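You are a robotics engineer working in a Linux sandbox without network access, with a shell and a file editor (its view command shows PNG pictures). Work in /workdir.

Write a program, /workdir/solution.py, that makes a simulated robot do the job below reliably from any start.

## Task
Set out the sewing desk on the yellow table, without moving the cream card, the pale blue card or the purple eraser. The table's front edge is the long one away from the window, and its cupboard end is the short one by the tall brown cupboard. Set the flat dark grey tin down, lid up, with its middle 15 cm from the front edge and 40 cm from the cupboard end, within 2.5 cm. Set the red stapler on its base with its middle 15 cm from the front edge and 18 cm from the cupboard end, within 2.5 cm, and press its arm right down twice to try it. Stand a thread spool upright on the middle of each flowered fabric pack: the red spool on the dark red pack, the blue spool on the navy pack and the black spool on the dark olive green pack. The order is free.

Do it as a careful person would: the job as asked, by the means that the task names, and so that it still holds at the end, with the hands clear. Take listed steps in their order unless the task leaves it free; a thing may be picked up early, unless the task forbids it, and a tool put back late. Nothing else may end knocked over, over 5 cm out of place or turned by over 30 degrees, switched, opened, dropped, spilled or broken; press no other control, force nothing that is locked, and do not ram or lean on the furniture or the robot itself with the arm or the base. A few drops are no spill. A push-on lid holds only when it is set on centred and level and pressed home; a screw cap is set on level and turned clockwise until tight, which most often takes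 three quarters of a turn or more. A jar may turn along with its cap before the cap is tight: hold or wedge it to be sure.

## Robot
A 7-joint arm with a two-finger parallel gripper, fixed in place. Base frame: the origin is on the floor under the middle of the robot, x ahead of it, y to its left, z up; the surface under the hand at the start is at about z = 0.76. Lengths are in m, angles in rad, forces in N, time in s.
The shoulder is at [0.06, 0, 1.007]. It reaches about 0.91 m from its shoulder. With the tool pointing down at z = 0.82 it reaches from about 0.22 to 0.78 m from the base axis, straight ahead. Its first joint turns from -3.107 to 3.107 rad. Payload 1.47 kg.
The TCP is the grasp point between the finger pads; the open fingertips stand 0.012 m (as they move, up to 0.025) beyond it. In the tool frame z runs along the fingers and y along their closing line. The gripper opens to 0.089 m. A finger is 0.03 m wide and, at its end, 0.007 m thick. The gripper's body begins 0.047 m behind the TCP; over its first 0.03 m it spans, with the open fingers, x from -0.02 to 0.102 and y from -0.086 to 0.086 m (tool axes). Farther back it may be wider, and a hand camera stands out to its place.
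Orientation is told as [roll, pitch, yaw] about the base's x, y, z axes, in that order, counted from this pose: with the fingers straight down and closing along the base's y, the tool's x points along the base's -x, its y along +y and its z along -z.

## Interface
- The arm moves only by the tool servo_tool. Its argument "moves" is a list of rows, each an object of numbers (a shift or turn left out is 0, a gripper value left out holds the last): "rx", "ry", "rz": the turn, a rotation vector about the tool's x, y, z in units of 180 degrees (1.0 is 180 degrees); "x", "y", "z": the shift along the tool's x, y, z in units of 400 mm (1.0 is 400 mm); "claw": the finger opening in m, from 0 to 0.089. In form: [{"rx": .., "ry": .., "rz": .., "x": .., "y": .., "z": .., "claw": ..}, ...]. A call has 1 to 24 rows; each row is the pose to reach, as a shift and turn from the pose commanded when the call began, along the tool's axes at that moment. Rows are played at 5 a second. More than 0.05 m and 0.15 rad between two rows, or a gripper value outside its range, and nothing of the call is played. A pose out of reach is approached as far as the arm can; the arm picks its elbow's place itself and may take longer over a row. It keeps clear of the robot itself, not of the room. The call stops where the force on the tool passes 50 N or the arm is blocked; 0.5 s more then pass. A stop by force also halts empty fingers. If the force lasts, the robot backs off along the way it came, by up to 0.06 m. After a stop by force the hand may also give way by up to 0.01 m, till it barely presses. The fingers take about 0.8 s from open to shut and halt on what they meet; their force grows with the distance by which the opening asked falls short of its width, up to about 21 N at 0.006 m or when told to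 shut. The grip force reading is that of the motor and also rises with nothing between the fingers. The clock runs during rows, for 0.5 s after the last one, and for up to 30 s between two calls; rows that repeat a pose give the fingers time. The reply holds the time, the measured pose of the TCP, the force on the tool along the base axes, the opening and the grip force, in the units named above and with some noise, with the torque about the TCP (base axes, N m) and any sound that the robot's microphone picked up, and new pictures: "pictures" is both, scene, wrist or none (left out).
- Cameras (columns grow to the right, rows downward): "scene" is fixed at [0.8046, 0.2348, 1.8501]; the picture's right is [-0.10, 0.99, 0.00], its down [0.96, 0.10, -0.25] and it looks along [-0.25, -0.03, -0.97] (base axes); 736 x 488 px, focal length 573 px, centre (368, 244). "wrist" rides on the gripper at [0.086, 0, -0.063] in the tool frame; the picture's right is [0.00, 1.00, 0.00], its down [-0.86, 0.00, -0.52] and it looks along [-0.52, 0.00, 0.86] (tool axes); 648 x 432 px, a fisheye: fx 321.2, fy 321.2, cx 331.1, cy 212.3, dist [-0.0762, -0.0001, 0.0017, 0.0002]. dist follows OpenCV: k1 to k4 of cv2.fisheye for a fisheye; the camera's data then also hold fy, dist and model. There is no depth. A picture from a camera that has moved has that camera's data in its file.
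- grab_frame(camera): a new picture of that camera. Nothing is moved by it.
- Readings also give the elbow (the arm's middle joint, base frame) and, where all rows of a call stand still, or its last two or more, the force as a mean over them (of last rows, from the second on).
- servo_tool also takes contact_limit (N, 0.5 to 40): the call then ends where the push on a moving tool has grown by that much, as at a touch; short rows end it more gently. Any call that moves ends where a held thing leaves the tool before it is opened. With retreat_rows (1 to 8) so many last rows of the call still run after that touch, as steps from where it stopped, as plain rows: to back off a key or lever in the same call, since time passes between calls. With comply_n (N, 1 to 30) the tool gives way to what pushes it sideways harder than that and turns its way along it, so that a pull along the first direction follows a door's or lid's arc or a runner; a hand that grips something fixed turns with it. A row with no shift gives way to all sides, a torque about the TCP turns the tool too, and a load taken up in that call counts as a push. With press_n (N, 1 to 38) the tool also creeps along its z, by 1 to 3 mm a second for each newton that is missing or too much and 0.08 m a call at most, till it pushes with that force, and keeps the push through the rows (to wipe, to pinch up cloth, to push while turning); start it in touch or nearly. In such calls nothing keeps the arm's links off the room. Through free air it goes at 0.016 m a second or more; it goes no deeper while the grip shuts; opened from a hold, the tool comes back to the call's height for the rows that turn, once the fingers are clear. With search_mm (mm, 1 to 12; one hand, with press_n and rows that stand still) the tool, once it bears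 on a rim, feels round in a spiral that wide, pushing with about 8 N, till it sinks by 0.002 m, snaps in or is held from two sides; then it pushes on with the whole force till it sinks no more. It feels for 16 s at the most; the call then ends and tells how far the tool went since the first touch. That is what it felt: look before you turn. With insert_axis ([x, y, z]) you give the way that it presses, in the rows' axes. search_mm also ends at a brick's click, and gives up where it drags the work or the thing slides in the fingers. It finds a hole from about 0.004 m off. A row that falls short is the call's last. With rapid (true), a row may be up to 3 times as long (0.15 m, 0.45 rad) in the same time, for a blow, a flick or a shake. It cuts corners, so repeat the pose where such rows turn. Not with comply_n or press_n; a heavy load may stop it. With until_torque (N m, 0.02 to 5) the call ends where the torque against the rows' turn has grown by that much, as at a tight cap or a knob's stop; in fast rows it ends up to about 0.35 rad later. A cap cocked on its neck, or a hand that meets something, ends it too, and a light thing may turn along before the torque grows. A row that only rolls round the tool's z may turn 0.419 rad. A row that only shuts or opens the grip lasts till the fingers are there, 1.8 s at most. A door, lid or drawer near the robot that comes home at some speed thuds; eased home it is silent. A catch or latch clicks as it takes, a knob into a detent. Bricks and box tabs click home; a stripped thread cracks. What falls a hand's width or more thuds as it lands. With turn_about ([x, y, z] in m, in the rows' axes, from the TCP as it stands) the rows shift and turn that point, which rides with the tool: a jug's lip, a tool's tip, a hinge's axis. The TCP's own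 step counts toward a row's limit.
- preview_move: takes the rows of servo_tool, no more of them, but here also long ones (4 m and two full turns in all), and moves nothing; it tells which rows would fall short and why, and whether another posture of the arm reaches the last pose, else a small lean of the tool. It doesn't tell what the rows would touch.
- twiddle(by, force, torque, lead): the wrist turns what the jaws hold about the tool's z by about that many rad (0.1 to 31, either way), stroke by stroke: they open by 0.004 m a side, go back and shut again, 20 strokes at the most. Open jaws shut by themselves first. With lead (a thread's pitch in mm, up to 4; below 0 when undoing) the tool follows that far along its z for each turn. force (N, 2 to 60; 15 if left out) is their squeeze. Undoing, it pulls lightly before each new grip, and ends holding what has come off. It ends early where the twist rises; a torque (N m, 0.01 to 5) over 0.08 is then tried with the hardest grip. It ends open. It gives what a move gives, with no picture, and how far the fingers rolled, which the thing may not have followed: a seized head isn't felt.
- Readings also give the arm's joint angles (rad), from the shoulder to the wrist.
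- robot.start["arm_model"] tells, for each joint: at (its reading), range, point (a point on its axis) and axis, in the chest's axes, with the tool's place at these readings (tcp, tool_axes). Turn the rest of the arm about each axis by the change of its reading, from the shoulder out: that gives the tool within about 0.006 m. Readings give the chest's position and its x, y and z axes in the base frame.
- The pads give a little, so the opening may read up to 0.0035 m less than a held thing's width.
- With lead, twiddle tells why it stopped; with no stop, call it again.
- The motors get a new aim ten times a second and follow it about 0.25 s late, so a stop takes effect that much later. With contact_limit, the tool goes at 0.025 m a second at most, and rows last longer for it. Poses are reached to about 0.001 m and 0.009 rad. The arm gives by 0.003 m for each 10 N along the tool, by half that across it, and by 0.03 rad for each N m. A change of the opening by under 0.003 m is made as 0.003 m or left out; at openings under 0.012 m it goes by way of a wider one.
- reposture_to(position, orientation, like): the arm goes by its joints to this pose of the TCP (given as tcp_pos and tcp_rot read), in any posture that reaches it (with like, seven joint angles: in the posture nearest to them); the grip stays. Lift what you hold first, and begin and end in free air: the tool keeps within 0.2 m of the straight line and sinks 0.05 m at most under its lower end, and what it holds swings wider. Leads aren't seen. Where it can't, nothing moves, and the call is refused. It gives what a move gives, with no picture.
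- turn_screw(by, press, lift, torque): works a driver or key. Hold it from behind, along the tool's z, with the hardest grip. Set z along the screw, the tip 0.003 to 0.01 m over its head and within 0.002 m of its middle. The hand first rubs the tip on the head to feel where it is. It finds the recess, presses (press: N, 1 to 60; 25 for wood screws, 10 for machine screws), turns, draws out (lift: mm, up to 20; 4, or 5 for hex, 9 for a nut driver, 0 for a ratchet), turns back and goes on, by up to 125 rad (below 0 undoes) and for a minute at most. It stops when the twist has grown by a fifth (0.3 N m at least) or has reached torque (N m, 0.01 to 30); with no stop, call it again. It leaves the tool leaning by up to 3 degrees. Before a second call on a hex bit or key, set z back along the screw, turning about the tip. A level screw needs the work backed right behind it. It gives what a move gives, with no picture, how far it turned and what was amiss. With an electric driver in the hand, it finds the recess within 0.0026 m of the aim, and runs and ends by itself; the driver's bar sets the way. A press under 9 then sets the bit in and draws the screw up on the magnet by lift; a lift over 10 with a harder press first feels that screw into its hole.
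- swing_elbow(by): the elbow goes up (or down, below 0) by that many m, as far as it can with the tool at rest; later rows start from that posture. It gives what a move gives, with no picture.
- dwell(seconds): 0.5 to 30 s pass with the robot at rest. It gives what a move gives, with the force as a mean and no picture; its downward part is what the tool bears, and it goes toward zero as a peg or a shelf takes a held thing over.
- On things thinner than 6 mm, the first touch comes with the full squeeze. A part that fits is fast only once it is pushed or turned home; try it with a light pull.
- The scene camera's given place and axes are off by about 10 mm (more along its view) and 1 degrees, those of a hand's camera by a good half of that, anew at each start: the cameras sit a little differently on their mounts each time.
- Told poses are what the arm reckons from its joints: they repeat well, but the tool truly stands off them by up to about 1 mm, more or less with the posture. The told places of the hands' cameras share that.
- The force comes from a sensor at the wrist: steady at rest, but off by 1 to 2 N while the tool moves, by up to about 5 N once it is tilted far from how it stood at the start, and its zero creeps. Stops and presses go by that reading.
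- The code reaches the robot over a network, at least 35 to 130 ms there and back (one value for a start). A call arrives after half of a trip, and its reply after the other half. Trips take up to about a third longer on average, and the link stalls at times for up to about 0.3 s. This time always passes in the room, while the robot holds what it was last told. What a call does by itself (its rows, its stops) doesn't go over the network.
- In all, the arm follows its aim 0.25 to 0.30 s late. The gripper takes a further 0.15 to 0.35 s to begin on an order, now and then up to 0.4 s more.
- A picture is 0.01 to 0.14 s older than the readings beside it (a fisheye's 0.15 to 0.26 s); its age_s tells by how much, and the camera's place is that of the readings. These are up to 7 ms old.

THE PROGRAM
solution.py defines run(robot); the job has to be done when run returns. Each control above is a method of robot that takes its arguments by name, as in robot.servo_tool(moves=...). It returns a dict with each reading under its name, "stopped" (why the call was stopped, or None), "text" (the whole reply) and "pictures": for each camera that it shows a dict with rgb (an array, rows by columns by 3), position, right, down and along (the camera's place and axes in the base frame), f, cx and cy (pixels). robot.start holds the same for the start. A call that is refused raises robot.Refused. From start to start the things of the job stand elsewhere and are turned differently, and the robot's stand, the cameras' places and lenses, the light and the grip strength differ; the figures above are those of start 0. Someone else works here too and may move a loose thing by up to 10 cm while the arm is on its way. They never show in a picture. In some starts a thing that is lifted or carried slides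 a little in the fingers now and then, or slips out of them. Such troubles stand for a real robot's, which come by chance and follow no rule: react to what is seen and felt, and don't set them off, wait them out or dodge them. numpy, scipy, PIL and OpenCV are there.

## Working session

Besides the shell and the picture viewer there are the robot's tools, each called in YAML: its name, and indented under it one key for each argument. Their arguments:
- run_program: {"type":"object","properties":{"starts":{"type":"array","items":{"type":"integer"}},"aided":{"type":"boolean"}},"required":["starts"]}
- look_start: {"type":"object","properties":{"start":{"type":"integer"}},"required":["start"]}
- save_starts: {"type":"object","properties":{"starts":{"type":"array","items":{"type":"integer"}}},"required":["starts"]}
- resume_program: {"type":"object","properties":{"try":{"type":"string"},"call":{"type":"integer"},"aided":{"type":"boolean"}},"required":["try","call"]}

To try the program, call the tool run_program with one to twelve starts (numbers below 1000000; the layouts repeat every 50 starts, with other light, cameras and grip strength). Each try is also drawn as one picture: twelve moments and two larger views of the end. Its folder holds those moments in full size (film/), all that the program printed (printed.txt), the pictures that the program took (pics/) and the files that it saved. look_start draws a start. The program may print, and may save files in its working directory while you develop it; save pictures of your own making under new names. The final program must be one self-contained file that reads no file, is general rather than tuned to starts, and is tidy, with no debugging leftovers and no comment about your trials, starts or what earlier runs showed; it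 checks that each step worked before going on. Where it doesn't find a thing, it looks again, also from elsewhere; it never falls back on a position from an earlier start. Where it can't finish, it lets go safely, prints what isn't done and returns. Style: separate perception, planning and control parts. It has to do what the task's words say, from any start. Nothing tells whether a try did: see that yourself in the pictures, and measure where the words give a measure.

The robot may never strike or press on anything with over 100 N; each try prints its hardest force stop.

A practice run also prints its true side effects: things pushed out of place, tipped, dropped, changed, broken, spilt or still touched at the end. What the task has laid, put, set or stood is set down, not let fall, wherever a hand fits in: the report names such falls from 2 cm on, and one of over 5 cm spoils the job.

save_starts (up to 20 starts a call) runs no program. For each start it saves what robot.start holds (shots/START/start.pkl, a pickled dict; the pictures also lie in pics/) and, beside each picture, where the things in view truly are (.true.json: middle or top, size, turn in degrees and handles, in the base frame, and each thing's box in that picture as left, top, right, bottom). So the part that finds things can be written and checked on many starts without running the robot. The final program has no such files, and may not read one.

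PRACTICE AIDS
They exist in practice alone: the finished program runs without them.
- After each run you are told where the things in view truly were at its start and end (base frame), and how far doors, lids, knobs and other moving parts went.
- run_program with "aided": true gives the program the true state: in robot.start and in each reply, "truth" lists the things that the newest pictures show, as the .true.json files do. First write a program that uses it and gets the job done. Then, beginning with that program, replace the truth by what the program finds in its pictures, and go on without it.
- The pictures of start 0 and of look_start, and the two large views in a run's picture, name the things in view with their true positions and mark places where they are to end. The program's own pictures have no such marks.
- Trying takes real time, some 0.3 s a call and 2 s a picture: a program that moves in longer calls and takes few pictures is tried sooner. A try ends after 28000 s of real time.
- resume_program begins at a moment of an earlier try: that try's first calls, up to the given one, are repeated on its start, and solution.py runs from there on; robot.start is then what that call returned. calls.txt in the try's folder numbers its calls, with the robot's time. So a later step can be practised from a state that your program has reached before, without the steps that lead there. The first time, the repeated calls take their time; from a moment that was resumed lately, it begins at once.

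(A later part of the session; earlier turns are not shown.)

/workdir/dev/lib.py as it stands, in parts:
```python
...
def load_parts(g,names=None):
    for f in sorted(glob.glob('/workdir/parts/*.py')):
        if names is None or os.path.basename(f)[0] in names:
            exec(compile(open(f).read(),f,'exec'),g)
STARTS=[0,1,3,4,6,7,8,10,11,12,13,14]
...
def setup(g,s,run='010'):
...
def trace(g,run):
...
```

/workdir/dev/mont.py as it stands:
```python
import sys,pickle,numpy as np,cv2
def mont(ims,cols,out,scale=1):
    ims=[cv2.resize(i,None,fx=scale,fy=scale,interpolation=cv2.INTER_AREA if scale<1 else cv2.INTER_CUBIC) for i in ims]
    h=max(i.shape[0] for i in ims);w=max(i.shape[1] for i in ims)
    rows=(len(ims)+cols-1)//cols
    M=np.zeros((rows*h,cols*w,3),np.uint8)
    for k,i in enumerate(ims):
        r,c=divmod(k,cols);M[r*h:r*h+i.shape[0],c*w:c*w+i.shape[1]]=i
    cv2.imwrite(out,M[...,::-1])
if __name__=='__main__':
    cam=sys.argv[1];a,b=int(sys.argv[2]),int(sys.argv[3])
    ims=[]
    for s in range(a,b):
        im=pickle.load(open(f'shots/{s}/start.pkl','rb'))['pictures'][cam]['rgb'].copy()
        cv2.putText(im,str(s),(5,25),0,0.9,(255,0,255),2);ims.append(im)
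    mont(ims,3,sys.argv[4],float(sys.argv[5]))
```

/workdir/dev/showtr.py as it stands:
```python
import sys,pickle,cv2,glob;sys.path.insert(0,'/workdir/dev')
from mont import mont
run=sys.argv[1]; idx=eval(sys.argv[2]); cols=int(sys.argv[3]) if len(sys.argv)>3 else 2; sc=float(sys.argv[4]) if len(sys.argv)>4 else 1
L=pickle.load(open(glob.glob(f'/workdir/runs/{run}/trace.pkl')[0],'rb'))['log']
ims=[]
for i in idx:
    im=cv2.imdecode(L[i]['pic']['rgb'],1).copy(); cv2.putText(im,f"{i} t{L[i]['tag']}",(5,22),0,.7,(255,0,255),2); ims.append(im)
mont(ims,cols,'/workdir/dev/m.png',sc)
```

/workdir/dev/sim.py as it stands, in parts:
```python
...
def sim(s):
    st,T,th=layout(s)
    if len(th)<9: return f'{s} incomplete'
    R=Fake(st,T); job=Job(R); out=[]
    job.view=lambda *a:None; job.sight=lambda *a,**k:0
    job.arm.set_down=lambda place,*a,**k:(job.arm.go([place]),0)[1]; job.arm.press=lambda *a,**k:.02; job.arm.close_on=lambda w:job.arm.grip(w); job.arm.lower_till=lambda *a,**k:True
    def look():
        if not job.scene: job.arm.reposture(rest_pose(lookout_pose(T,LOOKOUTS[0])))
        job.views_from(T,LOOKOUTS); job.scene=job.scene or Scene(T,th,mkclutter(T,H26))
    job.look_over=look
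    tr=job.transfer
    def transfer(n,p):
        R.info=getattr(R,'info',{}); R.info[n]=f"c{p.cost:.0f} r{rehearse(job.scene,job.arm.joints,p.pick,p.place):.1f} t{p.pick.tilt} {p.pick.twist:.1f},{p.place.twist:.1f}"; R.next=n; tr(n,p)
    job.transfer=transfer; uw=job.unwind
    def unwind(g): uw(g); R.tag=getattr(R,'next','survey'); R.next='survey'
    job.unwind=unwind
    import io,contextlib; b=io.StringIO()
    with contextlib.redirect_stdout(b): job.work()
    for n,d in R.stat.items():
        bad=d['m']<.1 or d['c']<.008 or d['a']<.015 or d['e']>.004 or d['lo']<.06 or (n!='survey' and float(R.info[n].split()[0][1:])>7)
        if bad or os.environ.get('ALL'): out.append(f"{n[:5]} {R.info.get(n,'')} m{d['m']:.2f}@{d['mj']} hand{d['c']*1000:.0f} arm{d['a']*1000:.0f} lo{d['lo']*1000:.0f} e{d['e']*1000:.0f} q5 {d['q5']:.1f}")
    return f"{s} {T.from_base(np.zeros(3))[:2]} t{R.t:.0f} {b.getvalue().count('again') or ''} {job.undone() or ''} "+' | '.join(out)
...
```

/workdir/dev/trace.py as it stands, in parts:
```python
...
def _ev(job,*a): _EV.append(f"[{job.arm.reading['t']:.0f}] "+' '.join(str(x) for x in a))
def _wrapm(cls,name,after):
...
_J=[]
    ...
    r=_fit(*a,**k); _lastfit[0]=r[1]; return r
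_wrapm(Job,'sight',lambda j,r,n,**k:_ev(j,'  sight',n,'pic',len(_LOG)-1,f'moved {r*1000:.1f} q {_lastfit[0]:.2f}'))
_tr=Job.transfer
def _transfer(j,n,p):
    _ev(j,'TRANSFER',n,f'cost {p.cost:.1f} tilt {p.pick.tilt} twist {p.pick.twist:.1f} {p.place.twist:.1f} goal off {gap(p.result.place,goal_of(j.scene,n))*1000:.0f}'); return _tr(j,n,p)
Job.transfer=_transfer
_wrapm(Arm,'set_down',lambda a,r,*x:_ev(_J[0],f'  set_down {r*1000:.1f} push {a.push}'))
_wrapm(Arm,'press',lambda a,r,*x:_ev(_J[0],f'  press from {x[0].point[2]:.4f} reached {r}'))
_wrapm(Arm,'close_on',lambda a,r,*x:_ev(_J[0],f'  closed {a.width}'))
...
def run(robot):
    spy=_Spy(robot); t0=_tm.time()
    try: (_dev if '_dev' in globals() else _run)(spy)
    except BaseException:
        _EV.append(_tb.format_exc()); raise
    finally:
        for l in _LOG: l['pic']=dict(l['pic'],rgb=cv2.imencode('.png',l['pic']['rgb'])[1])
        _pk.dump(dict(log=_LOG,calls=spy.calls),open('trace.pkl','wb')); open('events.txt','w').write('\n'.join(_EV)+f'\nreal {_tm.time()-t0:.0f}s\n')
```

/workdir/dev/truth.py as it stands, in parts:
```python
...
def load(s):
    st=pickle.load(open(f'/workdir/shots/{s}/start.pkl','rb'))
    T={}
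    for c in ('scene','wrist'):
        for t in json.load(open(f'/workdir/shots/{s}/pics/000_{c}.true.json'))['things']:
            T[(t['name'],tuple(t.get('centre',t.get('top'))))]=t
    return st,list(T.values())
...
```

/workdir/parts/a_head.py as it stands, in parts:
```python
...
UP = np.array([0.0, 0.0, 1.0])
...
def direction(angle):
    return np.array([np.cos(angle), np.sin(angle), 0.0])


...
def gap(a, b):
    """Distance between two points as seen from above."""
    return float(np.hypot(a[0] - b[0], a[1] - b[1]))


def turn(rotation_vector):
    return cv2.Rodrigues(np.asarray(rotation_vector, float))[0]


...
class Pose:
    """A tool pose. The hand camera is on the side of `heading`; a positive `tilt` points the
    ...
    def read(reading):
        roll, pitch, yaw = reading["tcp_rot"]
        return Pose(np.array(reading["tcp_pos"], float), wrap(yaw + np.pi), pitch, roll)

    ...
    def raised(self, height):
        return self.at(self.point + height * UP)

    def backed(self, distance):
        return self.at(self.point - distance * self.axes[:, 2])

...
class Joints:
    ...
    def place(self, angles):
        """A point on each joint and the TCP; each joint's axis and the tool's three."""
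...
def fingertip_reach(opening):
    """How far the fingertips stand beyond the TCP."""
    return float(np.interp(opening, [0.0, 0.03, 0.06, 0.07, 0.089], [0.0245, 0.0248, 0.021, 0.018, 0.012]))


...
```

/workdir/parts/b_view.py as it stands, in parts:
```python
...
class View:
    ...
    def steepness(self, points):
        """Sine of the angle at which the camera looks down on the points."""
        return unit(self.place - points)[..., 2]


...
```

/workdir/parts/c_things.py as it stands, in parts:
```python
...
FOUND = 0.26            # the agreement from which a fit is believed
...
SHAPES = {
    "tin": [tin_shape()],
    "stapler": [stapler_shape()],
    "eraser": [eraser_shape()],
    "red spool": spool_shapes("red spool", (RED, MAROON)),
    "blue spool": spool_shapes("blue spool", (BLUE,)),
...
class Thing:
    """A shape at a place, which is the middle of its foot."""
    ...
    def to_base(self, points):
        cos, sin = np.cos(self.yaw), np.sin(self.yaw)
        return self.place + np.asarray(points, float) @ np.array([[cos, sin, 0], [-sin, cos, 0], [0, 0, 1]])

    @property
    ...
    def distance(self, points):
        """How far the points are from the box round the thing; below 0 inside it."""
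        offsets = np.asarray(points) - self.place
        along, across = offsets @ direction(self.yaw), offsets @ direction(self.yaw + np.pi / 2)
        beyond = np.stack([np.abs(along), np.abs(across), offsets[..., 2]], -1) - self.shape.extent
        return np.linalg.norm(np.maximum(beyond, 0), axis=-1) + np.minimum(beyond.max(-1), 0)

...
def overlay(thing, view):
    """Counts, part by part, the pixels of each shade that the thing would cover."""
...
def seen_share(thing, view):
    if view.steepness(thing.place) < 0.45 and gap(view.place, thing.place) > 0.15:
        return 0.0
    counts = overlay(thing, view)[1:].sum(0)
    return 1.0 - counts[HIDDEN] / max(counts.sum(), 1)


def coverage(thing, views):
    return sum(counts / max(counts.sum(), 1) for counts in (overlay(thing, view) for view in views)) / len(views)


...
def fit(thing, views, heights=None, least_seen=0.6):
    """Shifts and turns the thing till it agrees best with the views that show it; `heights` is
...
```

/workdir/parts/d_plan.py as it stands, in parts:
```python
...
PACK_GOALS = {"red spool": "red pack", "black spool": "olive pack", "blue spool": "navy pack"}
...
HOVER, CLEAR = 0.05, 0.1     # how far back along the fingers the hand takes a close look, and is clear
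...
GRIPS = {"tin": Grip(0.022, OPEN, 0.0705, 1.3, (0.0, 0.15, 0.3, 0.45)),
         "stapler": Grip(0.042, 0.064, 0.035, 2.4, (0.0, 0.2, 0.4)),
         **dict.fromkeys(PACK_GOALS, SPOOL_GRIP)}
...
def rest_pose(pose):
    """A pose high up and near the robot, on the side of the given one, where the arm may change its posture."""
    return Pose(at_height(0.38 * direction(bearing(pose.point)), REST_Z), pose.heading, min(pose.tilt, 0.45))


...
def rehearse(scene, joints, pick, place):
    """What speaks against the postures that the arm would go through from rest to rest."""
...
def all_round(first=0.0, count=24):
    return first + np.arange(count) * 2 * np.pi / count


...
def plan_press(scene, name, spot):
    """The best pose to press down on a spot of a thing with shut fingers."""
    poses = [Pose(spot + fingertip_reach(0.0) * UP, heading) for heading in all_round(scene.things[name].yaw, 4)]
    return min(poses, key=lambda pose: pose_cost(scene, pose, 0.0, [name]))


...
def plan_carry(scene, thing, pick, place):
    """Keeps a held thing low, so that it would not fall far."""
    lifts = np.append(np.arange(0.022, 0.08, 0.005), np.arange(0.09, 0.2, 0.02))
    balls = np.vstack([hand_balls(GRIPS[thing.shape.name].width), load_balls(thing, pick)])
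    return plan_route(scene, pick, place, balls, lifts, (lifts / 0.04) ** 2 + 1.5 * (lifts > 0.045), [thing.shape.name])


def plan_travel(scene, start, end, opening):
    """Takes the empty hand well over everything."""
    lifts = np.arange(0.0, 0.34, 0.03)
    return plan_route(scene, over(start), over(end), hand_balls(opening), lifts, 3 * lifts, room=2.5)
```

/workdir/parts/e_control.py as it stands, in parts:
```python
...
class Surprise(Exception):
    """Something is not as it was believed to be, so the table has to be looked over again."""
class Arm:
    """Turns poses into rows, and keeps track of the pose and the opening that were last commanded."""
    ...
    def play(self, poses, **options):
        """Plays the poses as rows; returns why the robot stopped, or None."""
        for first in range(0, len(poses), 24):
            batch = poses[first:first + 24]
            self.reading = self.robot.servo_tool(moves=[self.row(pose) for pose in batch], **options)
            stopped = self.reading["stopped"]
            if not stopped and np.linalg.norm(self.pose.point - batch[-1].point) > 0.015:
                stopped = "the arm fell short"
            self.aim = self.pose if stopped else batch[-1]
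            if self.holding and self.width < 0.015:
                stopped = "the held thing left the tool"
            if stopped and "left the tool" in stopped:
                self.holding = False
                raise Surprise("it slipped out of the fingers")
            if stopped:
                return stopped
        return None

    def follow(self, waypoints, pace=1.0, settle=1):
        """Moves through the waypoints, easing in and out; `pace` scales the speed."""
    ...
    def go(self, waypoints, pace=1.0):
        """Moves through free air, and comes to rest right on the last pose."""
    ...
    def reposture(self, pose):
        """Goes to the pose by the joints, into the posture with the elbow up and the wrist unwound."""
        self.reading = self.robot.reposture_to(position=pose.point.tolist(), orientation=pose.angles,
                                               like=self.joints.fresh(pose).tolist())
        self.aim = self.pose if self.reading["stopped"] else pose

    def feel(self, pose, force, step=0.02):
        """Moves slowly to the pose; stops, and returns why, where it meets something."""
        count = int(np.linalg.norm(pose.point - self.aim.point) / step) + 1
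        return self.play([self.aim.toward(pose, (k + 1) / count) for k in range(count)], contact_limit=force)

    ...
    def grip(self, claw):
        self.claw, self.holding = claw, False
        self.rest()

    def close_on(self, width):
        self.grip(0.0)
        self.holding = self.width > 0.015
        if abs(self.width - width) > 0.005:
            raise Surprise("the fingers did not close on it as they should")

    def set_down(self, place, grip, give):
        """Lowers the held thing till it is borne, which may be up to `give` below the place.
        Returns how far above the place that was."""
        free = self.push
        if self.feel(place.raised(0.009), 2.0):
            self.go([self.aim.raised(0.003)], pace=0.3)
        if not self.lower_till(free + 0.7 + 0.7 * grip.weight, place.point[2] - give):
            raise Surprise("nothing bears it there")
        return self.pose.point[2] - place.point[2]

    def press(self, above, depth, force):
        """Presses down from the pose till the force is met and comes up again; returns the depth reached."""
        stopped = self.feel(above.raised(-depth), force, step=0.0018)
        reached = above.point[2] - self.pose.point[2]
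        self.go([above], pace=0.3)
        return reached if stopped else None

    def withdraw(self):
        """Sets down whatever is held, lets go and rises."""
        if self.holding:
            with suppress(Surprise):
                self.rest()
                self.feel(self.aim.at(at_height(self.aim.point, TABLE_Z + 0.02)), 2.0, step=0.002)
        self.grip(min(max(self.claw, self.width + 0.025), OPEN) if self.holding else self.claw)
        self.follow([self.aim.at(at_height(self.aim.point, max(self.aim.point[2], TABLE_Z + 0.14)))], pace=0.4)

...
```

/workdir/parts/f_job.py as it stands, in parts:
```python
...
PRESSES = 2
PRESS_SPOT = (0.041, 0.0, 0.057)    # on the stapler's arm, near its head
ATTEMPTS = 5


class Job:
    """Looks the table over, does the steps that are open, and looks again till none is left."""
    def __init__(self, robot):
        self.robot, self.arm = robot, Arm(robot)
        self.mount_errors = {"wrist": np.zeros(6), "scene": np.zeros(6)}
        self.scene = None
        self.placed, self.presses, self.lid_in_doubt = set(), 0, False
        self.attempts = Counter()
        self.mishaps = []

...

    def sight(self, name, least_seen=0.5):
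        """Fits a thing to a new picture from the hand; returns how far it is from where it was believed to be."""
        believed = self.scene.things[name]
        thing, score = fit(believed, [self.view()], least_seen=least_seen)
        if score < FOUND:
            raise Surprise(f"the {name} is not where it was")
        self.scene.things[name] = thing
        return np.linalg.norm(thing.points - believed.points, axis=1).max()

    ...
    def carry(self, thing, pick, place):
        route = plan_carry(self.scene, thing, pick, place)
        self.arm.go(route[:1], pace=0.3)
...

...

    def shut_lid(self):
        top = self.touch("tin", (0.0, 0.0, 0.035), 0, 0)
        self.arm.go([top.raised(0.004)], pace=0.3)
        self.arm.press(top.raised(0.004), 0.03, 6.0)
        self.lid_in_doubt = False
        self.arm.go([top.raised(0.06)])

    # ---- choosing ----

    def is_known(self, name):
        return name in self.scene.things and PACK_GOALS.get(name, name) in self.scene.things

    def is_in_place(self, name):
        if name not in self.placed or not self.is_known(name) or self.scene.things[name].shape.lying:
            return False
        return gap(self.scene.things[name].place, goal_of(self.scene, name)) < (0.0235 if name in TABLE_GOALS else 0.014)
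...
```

resume_program:
  try: "012_start1"
  call: 75
  aided: true

```text
start 1: the program ran to its end; ended at 162 s after 24 calls; force stops 0; side effects: none; picture: runs/013_start1/film.png
truly, at the start (base frame, m): button tin middle [0.527, 0.475, 0.771], turned -55.0 degrees; yellow table top [0.4, 0.52, 0.76], turned -90.0 degrees; stapler middle [0.378, 0.256, 0.776], turned -70.0 degrees; stapler arm middle [0.379, 0.255, 0.801], turned to -0.0 degrees (shut 0.0, open 9.0); thread spool middle [0.546, -0.093, 0.781], turned -88.0 degrees; red fabric pack middle [0.725, -0.035, 0.766], turned -72.0 degrees; thread spool middle [0.568, 0.247, 0.781], turned 158.0 degrees; navy fabric pack middle [0.613, 0.032, 0.773], turned -85.0 degrees; thread spool middle [0.714, 0.393, 0.781], turned -36.0 degrees; olive fabric pack middle [0.765, 0.116, 0.766], turned -68.0 degrees; cream gift card middle [0.327, 0.535, 0.76], turned -147.0 degrees; blue gift card middle [0.282, 0.683, 0.76], turned -127.0 degrees; eraser middle [0.436, -0.117, 0.766], turned 77.0 degrees; dream catcher kit middle [0.609, -0.214, 0.86], turned -90.0 degrees; scratch art kit middle [0.634, -0.218, 0.867], turned -91.0 degrees; colouring kit middle [0.663, -0.184, 0.891], turned -91.0 degrees
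truly, at the end (base frame, m): button tin middle [0.527, 0.475, 0.771], turned -55.0 degrees; yellow table top [0.4, 0.52, 0.76], turned -90.0 degrees; stapler middle [0.387, -0.171, 0.776], turned 165.0 degrees; stapler arm middle [0.386, -0.17, 0.801], turned to -0.0 degrees (shut 0.0, open 9.0); thread spool middle [0.726, -0.034, 0.794], turned -27.0 degrees; red fabric pack middle [0.725, -0.035, 0.766], turned -72.0 degrees; thread spool middle [0.568, 0.247, 0.781], turned 158.0 degrees; navy fabric pack middle [0.613, 0.032, 0.773], turned -85.0 degrees; thread spool middle [0.714, 0.393, 0.781], turned -36.0 degrees; olive fabric pack middle [0.765, 0.116, 0.766], turned -68.0 degrees; cream gift card middle [0.327, 0.535, 0.76], turned -147.0 degrees; blue gift card middle [0.282, 0.683, 0.76], turned -127.0 degrees; eraser middle [0.436, -0.117, 0.766], turned 77.0 degrees; dream catcher kit middle [0.613, -0.214, 0.859], turned -91.0 degrees; scratch art kit middle [0.637, -0.218, 0.866], turned -91.0 degrees; clear plastic tub middle [0.633, -0.217, 0.809], turned -90.0 degrees
truly, parts that move: stapler arm turns from 0 (shut) to 9 (open) degrees: -0 at the start, -0 to 9 on the way, -0 at the end; button tin lid turns from 0 (shut) to 110 (open) degrees: -0 at the start, -0 to -0 on the way, -0 at the end
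0.838 0.8389 2.23 [2.6] [] None
0.834 0.836 3.18 [4.5] [] None
0.832 0.8339 3.63 [5.9] [] None
0.83 0.8325 3.88 [6.7] [] None
0.828 0.8309 4.94 [7.9] [] None
0.826 0.8292 5.37 [9.0] [': thud'] None
0.824 0.8291 10.03 [9.0] [] None
0.822 0.829 14.6 [9.0] [] None
[-0.0]
press_n 0.8289 13.46 [9.0] orce: 21.9
joint angles: [-2.777, -0.827, 1.918, 1.916, -2.243, -1.086, 2.166]
elbow: [0.2901, 0.0349, 1.192]
joints allow a turn about the tool's z of: [1.047, -5.411]
chest position: [-0.0003, 0.0001, 1.0069]
chest axes: [[1.0, 0.0, 0.0002], [0.0, 1.0, -0.0001], [-0.0002, 0.0001, 1.0]]
heard: thud
[-0.0] [ 0.4269 -0.1811  0.8506]
```

```bash
cd /workdir; cat > dev/moves.py <<'E'
import sys,pickle,glob,numpy as np
for f in sorted(glob.glob(sys.argv[1])):
    d=pickle.load(open(f,'rb')); L=d['log'] if isinstance(d,dict) else d
    last={}
    for i,l in enumerate(L):
        for t in l.get('truth') or []:
            if 'pack' in t['name'] or t['name'] in ('eraser','button tin','stapler') or 'card' in t['name']:
                c=np.array(t['centre']);n=t['name']
                if n in last and np.abs(c-last[n][0]).max()>float(sys.argv[2]): print(f.split('/')[1],n,'pic',last[n][1],'->',i,'t',L[last[n][1]]['tag'],l['tag'],np.round(c-last[n][0],3),'yaw',last[n][2],t['yaw'],'tilt',t['tilt'],'tcp',(l.get('reading') or {}).get('tcp_pos'))
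                last[n]=c,i,t['yaw']
E
python3 dev/moves.py 'runs/012_start26/trace.pkl' .004; python3 dev/showtr.py 012_start26 "[11,17,18,20]"
```

```text
012_start26 navy fabric pack pic 8 -> 9 t 32 45 [-0.027  0.016 -0.007] yaw -85.0 -82.0 tilt 0 tcp [0.4892, 0.0289, 0.8487]
012_start26 button tin pic 10 -> 18 t 49 184 [-0.13  -0.156  0.   ] yaw -55.0 -45.0 tilt 0 tcp [0.6056, 0.3197, 0.8475]
012_start26 stapler pic 22 -> 23 t 234 269 [ 0.034 -0.346  0.   ] yaw -70.0 -107.0 tilt 0 tcp [0.41, -0.118, 0.8875]
```

View /workdir/dev/m.png

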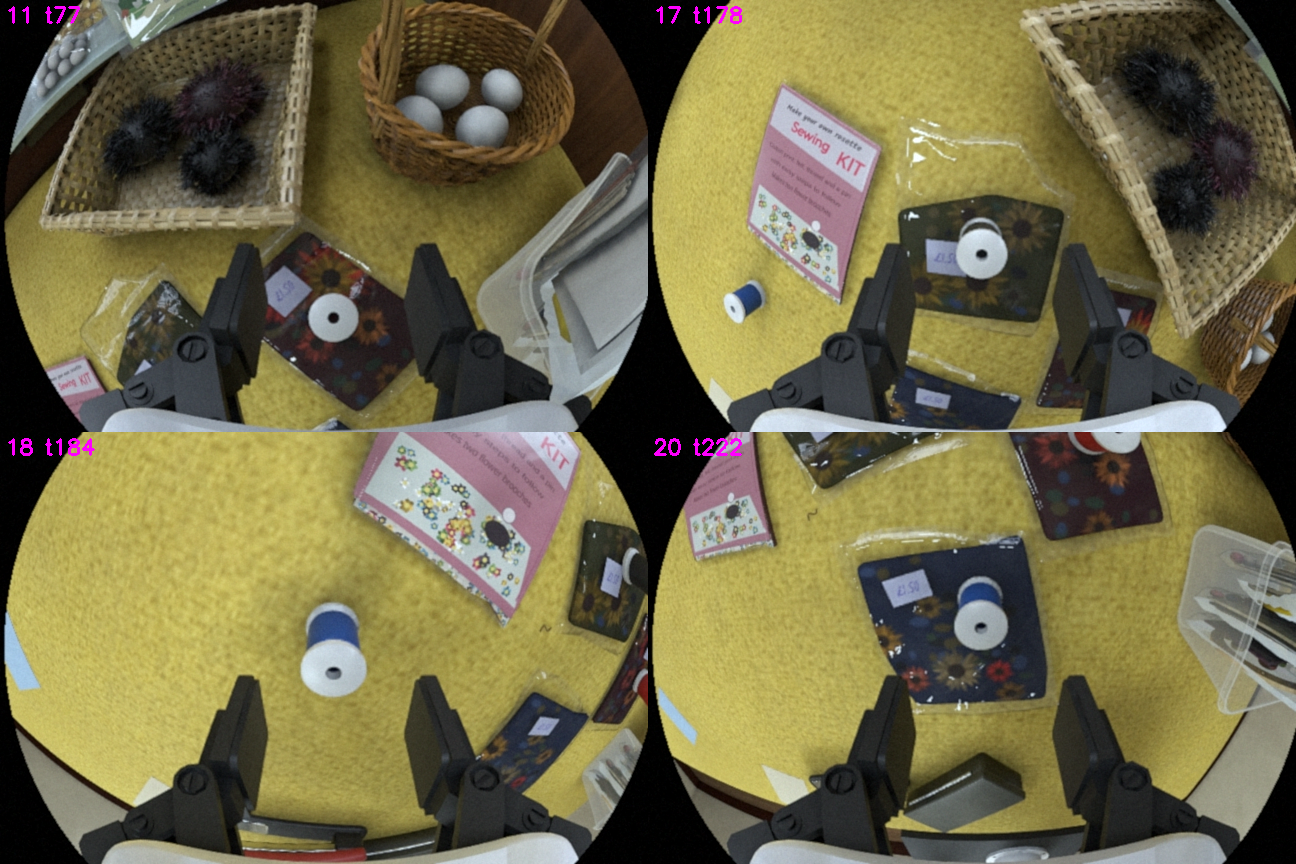

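```bash
cd /workdir; cat > dev/t_drift.py <<'E'
import sys;sys.path.insert(0,'/workdir/dev')
from lib import *
load_parts(globals(),'abcd')
from collections import defaultdict
R=defaultdict(list)
for s in STARTS:
    L,T,V=setup(globals(),s)
    th={n:Thing(SHAPES[n][k],p,y) for n,(k,p,y) in pickle.load(open(f'/tmp/things{s}.pkl','rb')).items()}
    nm={'red pack':'red fabric pack','navy pack':'navy fabric pack','olive pack':'olive fabric pack','tin':'button tin','stapler':'stapler','eraser':'eraser'}
    for i in range(1,len(L)):
        if not L[i].get('reading'): continue
        v=V(i)
        for n,t in th.items():
            if not any(x['name']==nm.get(n,'thread spool') and gap(x['centre'],t.place)<.006 and abs(x['foot_top_z'][0]-.76)<.004 for x in L[i]['truth']): continue
            if seen_share(t,v)<.5: continue
            f,a=fit(t,[v],least_seen=.5); R[n,L[i]['cam']].append((gap(f.place,t.place)*1000,a,s,i,seen_share(t,v),v.steepness(t.place)))
for k,r in sorted(R.items()):
    r=np.array(r); bad=r[(r[:,0]>12)|(r[:,1]<0)]
    print(k,len(r),'drift',np.round(np.percentile(r[:,0],[50,90,100]),1),'agr',np.round(np.percentile(r[:,1],[0,10,50]),2),'bad',len(bad),' '.join(f"{b[2]:.0f}/{b[3]:.0f}:{b[0]:.0f},{b[1]:.1f},s{b[4]:.1f},{b[5]:.1f}" for b in bad[:5]))
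E
python3 dev/t_drift.py
```

```text
Traceback (most recent call last):
  File "/workdir/dev/t_drift.py", line 14, in <module>
    if not any(x['name']==nm.get(n,'thread spool') and gap(x['centre'],t.place)<.006 and abs(x['foot_top_z'][0]-.76)<.004 for x in L[i]['truth']): continue
           ~~~^^^^^^^^^^^^^^^^^^^^^^^^^^^^^^^^^^^^^^^^^^^^^^^^^^^^^^^^^^^^^^^^^^^^^^^^^^^^^^^^^^^^^^^^^^^^^^^^^^^^^^^^^^^^^^^^^^^^^^^^^^^^^^^^^^^
  File "/workdir/dev/t_drift.py", line 14, in <genexpr>
    if not any(x['name']==nm.get(n,'thread spool') and gap(x['centre'],t.place)<.006 and abs(x['foot_top_z'][0]-.76)<.004 for x in L[i]['truth']): continue
                                                                                             ~^^^^^^^^^^^^^^
KeyError: 'foot_top_z'
```

```bash
cd /workdir; sed -i "s/abs(x\['foot_top_z'\]\[0\]-.76)<.004/abs(x.get('foot_top_z',[.76])[0]-.76)<.004/" dev/t_drift.py; python3 dev/t_drift.py
```

```text
('black spool', 'scene') 23 drift [0.  3.5 4.1] agr [0.3  0.58 0.78] bad 0 
('black spool', 'wrist') 96 drift [0.5 2.  4.5] agr [-0.25  0.7   0.84] bad 1 0/20:3,-0.3,s0.7,0.5
('blue spool', 'scene') 24 drift [0.  2.  3.5] agr [-1.   -0.66  0.29] bad 9 1/6:0,-1.0,s0.5,1.0 4/2:0,-0.1,s1.0,1.0 4/6:1,-0.1,s1.0,1.0 8/2:0,-0.3,s1.0,1.0 8/6:0,-0.3,s1.0,1.0
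('blue spool', 'wrist') 122 drift [ 0.7  2.5 12.6] agr [-0.07  0.47  0.67] bad 2 8/20:13,0.8,s0.6,0.5 11/4:1,-0.1,s1.0,1.0
('eraser', 'scene') 27 drift [0.5 1.  1.5] agr [0.65 0.68 0.76] bad 0 
('eraser', 'wrist') 65 drift [ 1.5  5.4 67.9] agr [0.   0.29 0.63] bad 2 8/18:68,0.0,s0.7,0.5 12/13:15,0.1,s1.0,0.5
('navy pack', 'scene') 29 drift [0.5 3.5 6.1] agr [0.3  0.32 0.4 ] bad 0 
('navy pack', 'wrist') 133 drift [ 2.2 10.4 21.6] agr [-0.53  0.25  0.48] bad 8 0/1:12,0.2,s1.0,0.8 4/1:13,0.3,s1.0,0.7 4/9:14,0.1,s0.5,0.7 6/1:14,0.3,s1.0,0.8 10/9:14,0.1,s0.6,0.6
('olive pack', 'scene') 34 drift [0.5 1.1 2. ] agr [0.2  0.37 0.52] bad 0 
('olive pack', 'wrist') 147 drift [ 1.   4.  14.4] agr [0.11 0.15 0.5 ] bad 4 0/1:13,0.1,s1.0,0.6 6/1:13,0.1,s1.0,0.6 7/1:12,0.1,s0.9,0.6 10/1:14,0.1,s1.0,0.7
('red pack', 'scene') 33 drift [0.  0.9 2.7] agr [0.31 0.41 0.51] bad 0 
('red pack', 'wrist') 124 drift [ 1.1  4.5 15. ] agr [-0.06  0.13  0.49] bad 3 0/1:15,0.1,s0.6,0.7 8/1:6,-0.0,s0.8,0.7 12/1:2,-0.1,s1.0,0.7
('red spool', 'scene') 25 drift [0.  0.8 1.1] agr [-0.9  -0.85  0.23] bad 7 6/2:0,-0.1,s1.0,1.0 7/2:1,-0.9,s1.0,1.0 7/6:1,-0.9,s1.0,1.0 8/2:0,-0.3,s1.0,1.0 8/6:0,-0.3,s1.0,1.0
('red spool', 'wrist') 61 drift [1.  3.6 6.8] agr [-0.08  0.47  0.7 ] bad 1 11/3:1,-0.1,s1.0,1.0
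('stapler', 'scene') 20 drift [1.1 2.2 2.7] agr [0.45 0.6  0.81] bad 0 
('stapler', 'wrist') 64 drift [1.1 2.8 6.5] agr [0.53 0.7  0.83] bad 0 
('tin', 'scene') 17 drift [1.  1.1 2. ] agr [0.68 0.86 0.9 ] bad 0 
('tin', 'wrist') 76 drift [ 1.4  3.4 17.3] agr [0.32 0.6  0.92] bad 1 11/8:17,0.3,s0.7,0.7
```

```bash
cd /workdir; python3 - <<'E'
s=open('dev/t_drift.py').read()
s=s.replace("f,a=fit(t,[v],least_seen=.5); R[n,L[i]['cam']].append((gap(f.place,t.place)*1000,a,s,i,seen_share(t,v),v.steepness(t.place)))","c=overlay(t,v)[1:].sum(0); R[n,L[i]['cam']].append((c[CLOTH]/c.sum()*100,0,s,i,seen_share(t,v),v.steepness(t.place)))").replace("r[:,0]>12","r[:,0]>10").replace("seen_share(t,v)<.5","seen_share(t,v)<.3 or v.steepness(t.place)<.6")
open('/tmp/td.py','w').write(s)
E
python3 /tmp/td.py | sed 's/agr \[0. 0. 0.\]//'
```

```text
('black spool', 'scene') 23 drift [0. 0. 0.]  bad 0 
('black spool', 'wrist') 89 drift [1.4 4.8 7.8]  bad 0 
('blue spool', 'scene') 24 drift [0.  0.3 0.5]  bad 0 
('blue spool', 'wrist') 98 drift [0.6 2.8 4.6]  bad 0 
('eraser', 'scene') 28 drift [0.5 2.  2.6]  bad 0 
('eraser', 'wrist') 49 drift [ 1.1  7.6 10.7]  bad 1 7/12:11,0.0,s0.9,0.6
('navy pack', 'scene') 33 drift [0.6 0.8 1.3]  bad 0 
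('navy pack', 'wrist') 128 drift [0.7 2.6 3.7]  bad 0 
('olive pack', 'scene') 34 drift [4.9 7.7 9.8]  bad 0 
('olive pack', 'wrist') 157 drift [ 2.7  6.1 12.4]  bad 1 14/5:12,0.0,s1.0,0.7
('red pack', 'scene') 33 drift [0.6 1.  1.1]  bad 0 
('red pack', 'wrist') 130 drift [0.5 1.6 3.7]  bad 0 
('red spool', 'scene') 25 drift [0.  0.3 0.6]  bad 0 
('red spool', 'wrist') 53 drift [1.  3.1 6.4]  bad 0 
('stapler', 'scene') 21 drift [3.1 5.1 6.6]  bad 0 
('stapler', 'wrist') 69 drift [ 3.5  8.3 13.7]  bad 3 0/1:11,0.0,s1.0,0.8 1/10:14,0.0,s0.7,0.7 14/10:11,0.0,s0.8,0.7
('tin', 'scene') 17 drift [2.4 2.9 3.3]  bad 0 
('tin', 'wrist') 70 drift [1.7 3.8 6. ]  bad 0 
```

```bash
cd /workdir; python3 - <<'E'
p='parts/c_things.py'; s=open(p).read()
s=s.replace('''def coverage(thing, views):''','''def has_left(thing, view):
    """Whether the view shows bare cloth where the thing is believed to be."""
    counts = overlay(thing, view)[1:].sum(0)
    return view.steepness(thing.place) > 0.6 and counts[CLOTH] > 0.2 * counts.sum()


def coverage(thing, views):''')
open(p,'w').write(s)

p='parts/e_control.py'; s=open(p).read()
a=s.index("    def press(self"); b=s.index("    def withdraw")
s=s[:a]+'''    def press(self, pose, force):
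        """Presses down from just over the pose and comes up again; returns how far under the pose it was stopped."""
        self.go([pose.raised(0.006)], pace=0.4)
        free = self.push
        stopped = self.play([self.aim] * 20, press_n=force)
        depth, met = pose.point[2] - self.pose.point[2], self.push - free
        self.aim = self.pose
        self.go([pose.raised(0.012)], pace=0.3)
        if met < 0.5 * force:
            raise Surprise(f"the press met no stop: {stopped}")
        return depth

'''+s[b:]
s=s.replace('''            stopped = self.reading["stopped"]
            if not stopped and np.linalg.norm(self.pose.point - batch[-1].point) > 0.015:
''','''            stopped = self.reading["stopped"]
            if not (stopped or options) and np.linalg.norm(self.pose.point - batch[-1].point) > 0.015:
''')
open(p,'w').write(s)

p='parts/f_job.py'; s=open(p).read()
a=s.index("    def sight(self"); b=s.index("    # ---- choosing ----")
s=s[:a]+'''    def sight(self, name, view, least_seen=0.5, most=0.015):
        """Fits a thing to a close view, in which it must lie near to where it was believed to be."""
        believed = self.scene.things[name]
        thing, score = fit(believed, [view], least_seen=least_seen)
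        self.scene.things[name] = thing if score > FOUND else believed
        if score <= FOUND or np.linalg.norm(thing.points - believed.points, axis=1).max() > most:
            raise Surprise(f"the {name} is not where it should be")
        return thing

    def moved(self, names, view):
        """Those of the named things that have left their places. None is doubted more than twice."""
        views = [view, self.view("scene")]
        names = [name for name in names
                 if self.doubts[name] < 2 and any(has_left(self.scene.things[name], each) for each in views)]
        self.doubts.update(names)
        return names

    # ---- handling ----

    def unwind(self, goal):
        """Draws the hand in and gives the arm a fresh posture for the way to the goal."""
        self.arm.follow(plan_travel(self.scene, self.arm.aim, rest_pose(self.arm.aim), self.arm.claw))
        self.arm.reposture(rest_pose(goal))

    def hover(self, name, pose, opening):
        """Goes to just short of a pose on a thing and looks; returns the pose, fitted to what it shows."""
        believed = self.scene.things[name]
        self.unwind(pose)
        self.arm.claw = opening
        route = plan_travel(self.scene, self.arm.aim, pose.backed(CLEAR), opening)
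        self.arm.go([*route, pose.backed(CLEAR), pose.backed(HOVER)])
        view = self.view()
        thing = self.sight(name, view, least_seen=0.3)
        for other in self.moved(self.scene.things.keys() - {name}, view):
            raise Surprise(f"the {other} has been moved")
        return Pose(thing.to_base(believed.from_base(pose.point)), pose.heading + thing.yaw - believed.yaw, pose.tilt)

    def take(self, name, pick):
        """Grips the thing; returns the pose at which that was."""
        pick = self.hover(name, pick, GRIPS[name].opening)
        thing = self.scene.things[name]
        self.arm.go([pick.backed(HOVER - 0.005)])
        if self.arm.feel(pick, 5.0):
            raise Surprise(f"the fingers met something beside the {name}")
        self.sight(name, self.view(), least_seen=0.2, most=0.008)
        self.scene.things[name] = thing
        self.arm.close_on(GRIPS[name].width)
        return pick

    def put(self, thing, place):
        """Sets the held thing down as `thing`, lets go and checks that it stays. Returns how far it had slid."""
        name = thing.shape.name
        slid = self.arm.set_down(place, GRIPS[name].weight, 0.025 if name in PACK_GOALS else 0.008)
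        self.scene.things[name] = thing
        self.arm.grip(GRIPS[name].opening)
        self.arm.go([place.backed(CLEAR)], pace=0.4)
        self.sight(name, self.view())
        return slid

    def transfer(self, name, plan):
        pick = self.take(name, plan.pick)
        thing = self.scene.things[name]
        doubt, self.lid_in_doubt = self.lid_in_doubt, self.lid_in_doubt or name == "tin"
        route = plan_carry(self.scene, thing, pick, plan.place)
        self.arm.carry(route)
        near = [other for other, each in self.scene.things.items() if other != name and gap(each.place, plan.place.point) < 0.15]
        for other in self.moved(near, self.view()):
            self.arm.carry(route[::-1])
            self.put(thing, pick)
            raise Surprise(f"the {other} has been moved")
        if not thing.shape.lying:
            self.placed.add(name)
        slid = self.put(plan.result, plan.place)
        self.lid_in_doubt = doubt or (name == "tin" and slid > 0.005)

    def try_stapler(self):
        pose = self.hover("stapler", plan_press(self.scene, "stapler", PRESS_SPOT), 0.0)
        while self.presses < PRESSES:
            if abs(self.arm.press(pose, 18.0) - PRESS_STROKE) > 0.005:
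                raise Surprise("the stapler's arm did not go right down")
            self.presses += 1

    def shut_lid(self):
        pose = self.hover("tin", plan_press(self.scene, "tin", LID_SPOT), 0.0)
        if abs(self.arm.press(pose, 7.0)) > 0.003:
            raise Surprise("the tin's lid did not shut")
        self.lid_in_doubt = False

'''+s[b:]
s=s.replace("ATTEMPTS = 5\n","PRESS_STROKE = 0.0125\nLID_SPOT = (0.0, 0.0, 0.034)\nATTEMPTS = 5\n")
s=s.replace("self.attempts = Counter()","self.attempts, self.doubts = Counter(), Counter()")
open(p,'w').write(s)

p='parts/c_things.py'; s=open(p).read()
s=s.replace('''        cos, sin = np.cos(self.yaw), np.sin(self.yaw)
        return self.place + np.asarray(points, float) @ np.array([[cos, sin, 0], [-sin, cos, 0], [0, 0, 1]])
''','''        return self.place + np.asarray(points, float) @ turn(self.yaw * UP).T

    def from_base(self, points):
        return (np.asarray(points, float) - self.place) @ turn(self.yaw * UP)
''')
s=s.replace('''        offsets = np.asarray(points) - self.place
        along, across = offsets @ direction(self.yaw), offsets @ direction(self.yaw + np.pi / 2)
        beyond = np.stack([np.abs(along), np.abs(across), offsets[..., 2]], -1) - self.shape.extent
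''','''        local = self.from_base(points)
        beyond = np.concatenate([np.abs(local[..., :2]), local[..., 2:]], -1) - self.shape.extent
''')
open(p,'w').write(s)

p='parts/e_control.py'; s=open(p).read()
s=s.replace('''    def set_down(self, place, grip, give):''','''    def carry(self, route):
        self.go(route[:1], pace=0.3)
        self.go(route[1:], pace=0.4)

    def set_down(self, place, weight, give):''').replace("0.7 * grip.weight","0.7 * weight")
open(p,'w').write(s)
p='parts/d_plan.py'; s=open(p).read()
s=s.replace('''    poses = [Pose(spot + fingertip_reach(0.0) * UP, heading) for heading in all_round(scene.things[name].yaw, 4)]
''','''    thing = scene.things[name]
    poses = [Pose(thing.to_base(spot) + fingertip_reach(0.0) * UP, heading) for heading in all_round(thing.yaw, 4)]
''')
open(p,'w').write(s)

s=open('dev/trace.py').read()
s=s.replace("""_wrapm(Job,'sight',lambda j,r,n,**k:_ev(j,'  sight',n,'pic',len(_LOG)-1,f'moved {r*1000:.1f} q {_lastfit[0]:.2f}'))""",
"""_sight=Job.sight
def _s(j,n,*a,**k):
    b=j.scene.things[n]
    try: return _sight(j,n,*a,**k)
    finally: _ev(j,'  sight',n,'pic',len(_LOG)-1,f'moved {np.linalg.norm(j.scene.things[n].points-b.points,axis=1).max()*1000:.1f} q {_lastfit[0]:.2f}')
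Job.sight=_s
_wd=Arm.withdraw
def _w(a):
    import sys; _ev(_J[0],'SURPRISE',str(sys.exc_info()[1])[:150],'holding',a.holding,'width',a.width); return _wd(a)
Arm.withdraw=_w""")
s=s.replace("f'  press from {x[0].point[2]:.4f} reached {r}'","f'  press depth {r*1000:.1f}'")
s=s.replace("f'cost {p.cost:.1f} tilt","f'cost {p.cost:.1f} reh {rehearse(j.scene,j.arm.joints,p.pick,p.place):.1f} tilt")
s=s.replace("    try: (_dev","    _J[:]=[]\n    try: (_dev")
open('dev/trace.py','w').write(s)
s=open('dev/sim.py').read()
s=s.replace("job.sight=lambda *a,**k:0","job.sight=lambda n,*a,**k:job.scene.things[n]; job.moved=lambda *a:[]").replace("job.arm.press=lambda *a,**k:.02","job.arm.press=lambda p,f:(job.arm.go([p]),.0125)[1]")
open('dev/sim.py','w').write(s)
E
export OMP_NUM_THREADS=1 OPENBLAS_NUM_THREADS=1; python3 dev/sim.py "[1,4]"; dev/build.sh dev/trace.py
```

```text
1 [-0.24  0.34] t213   
4 [-0.24  0.34] t214   red s c5 r2.3 t0.85 0.3,-0.7 m0.00@6 hand23 arm104 lo116 e0 q5 2.3
1624 solution.py
```

```bash
cd /workdir && wc -l parts/*.py solution.py && cat dev/build.sh
```

```text
   184 parts/a_head.py
   268 parts/b_view.py
   449 parts/c_things.py
   275 parts/d_plan.py
   155 parts/e_control.py
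   226 parts/f_job.py
  1624 solution.py
  3181 total
#!/bin/bash
# build.sh [extra dev files]  -> solution.py
cd /workdir; cat parts/*.py "$@" > solution.py; python3 -c "import ast;ast.parse(open('solution.py').read())" && wc -l solution.py
```

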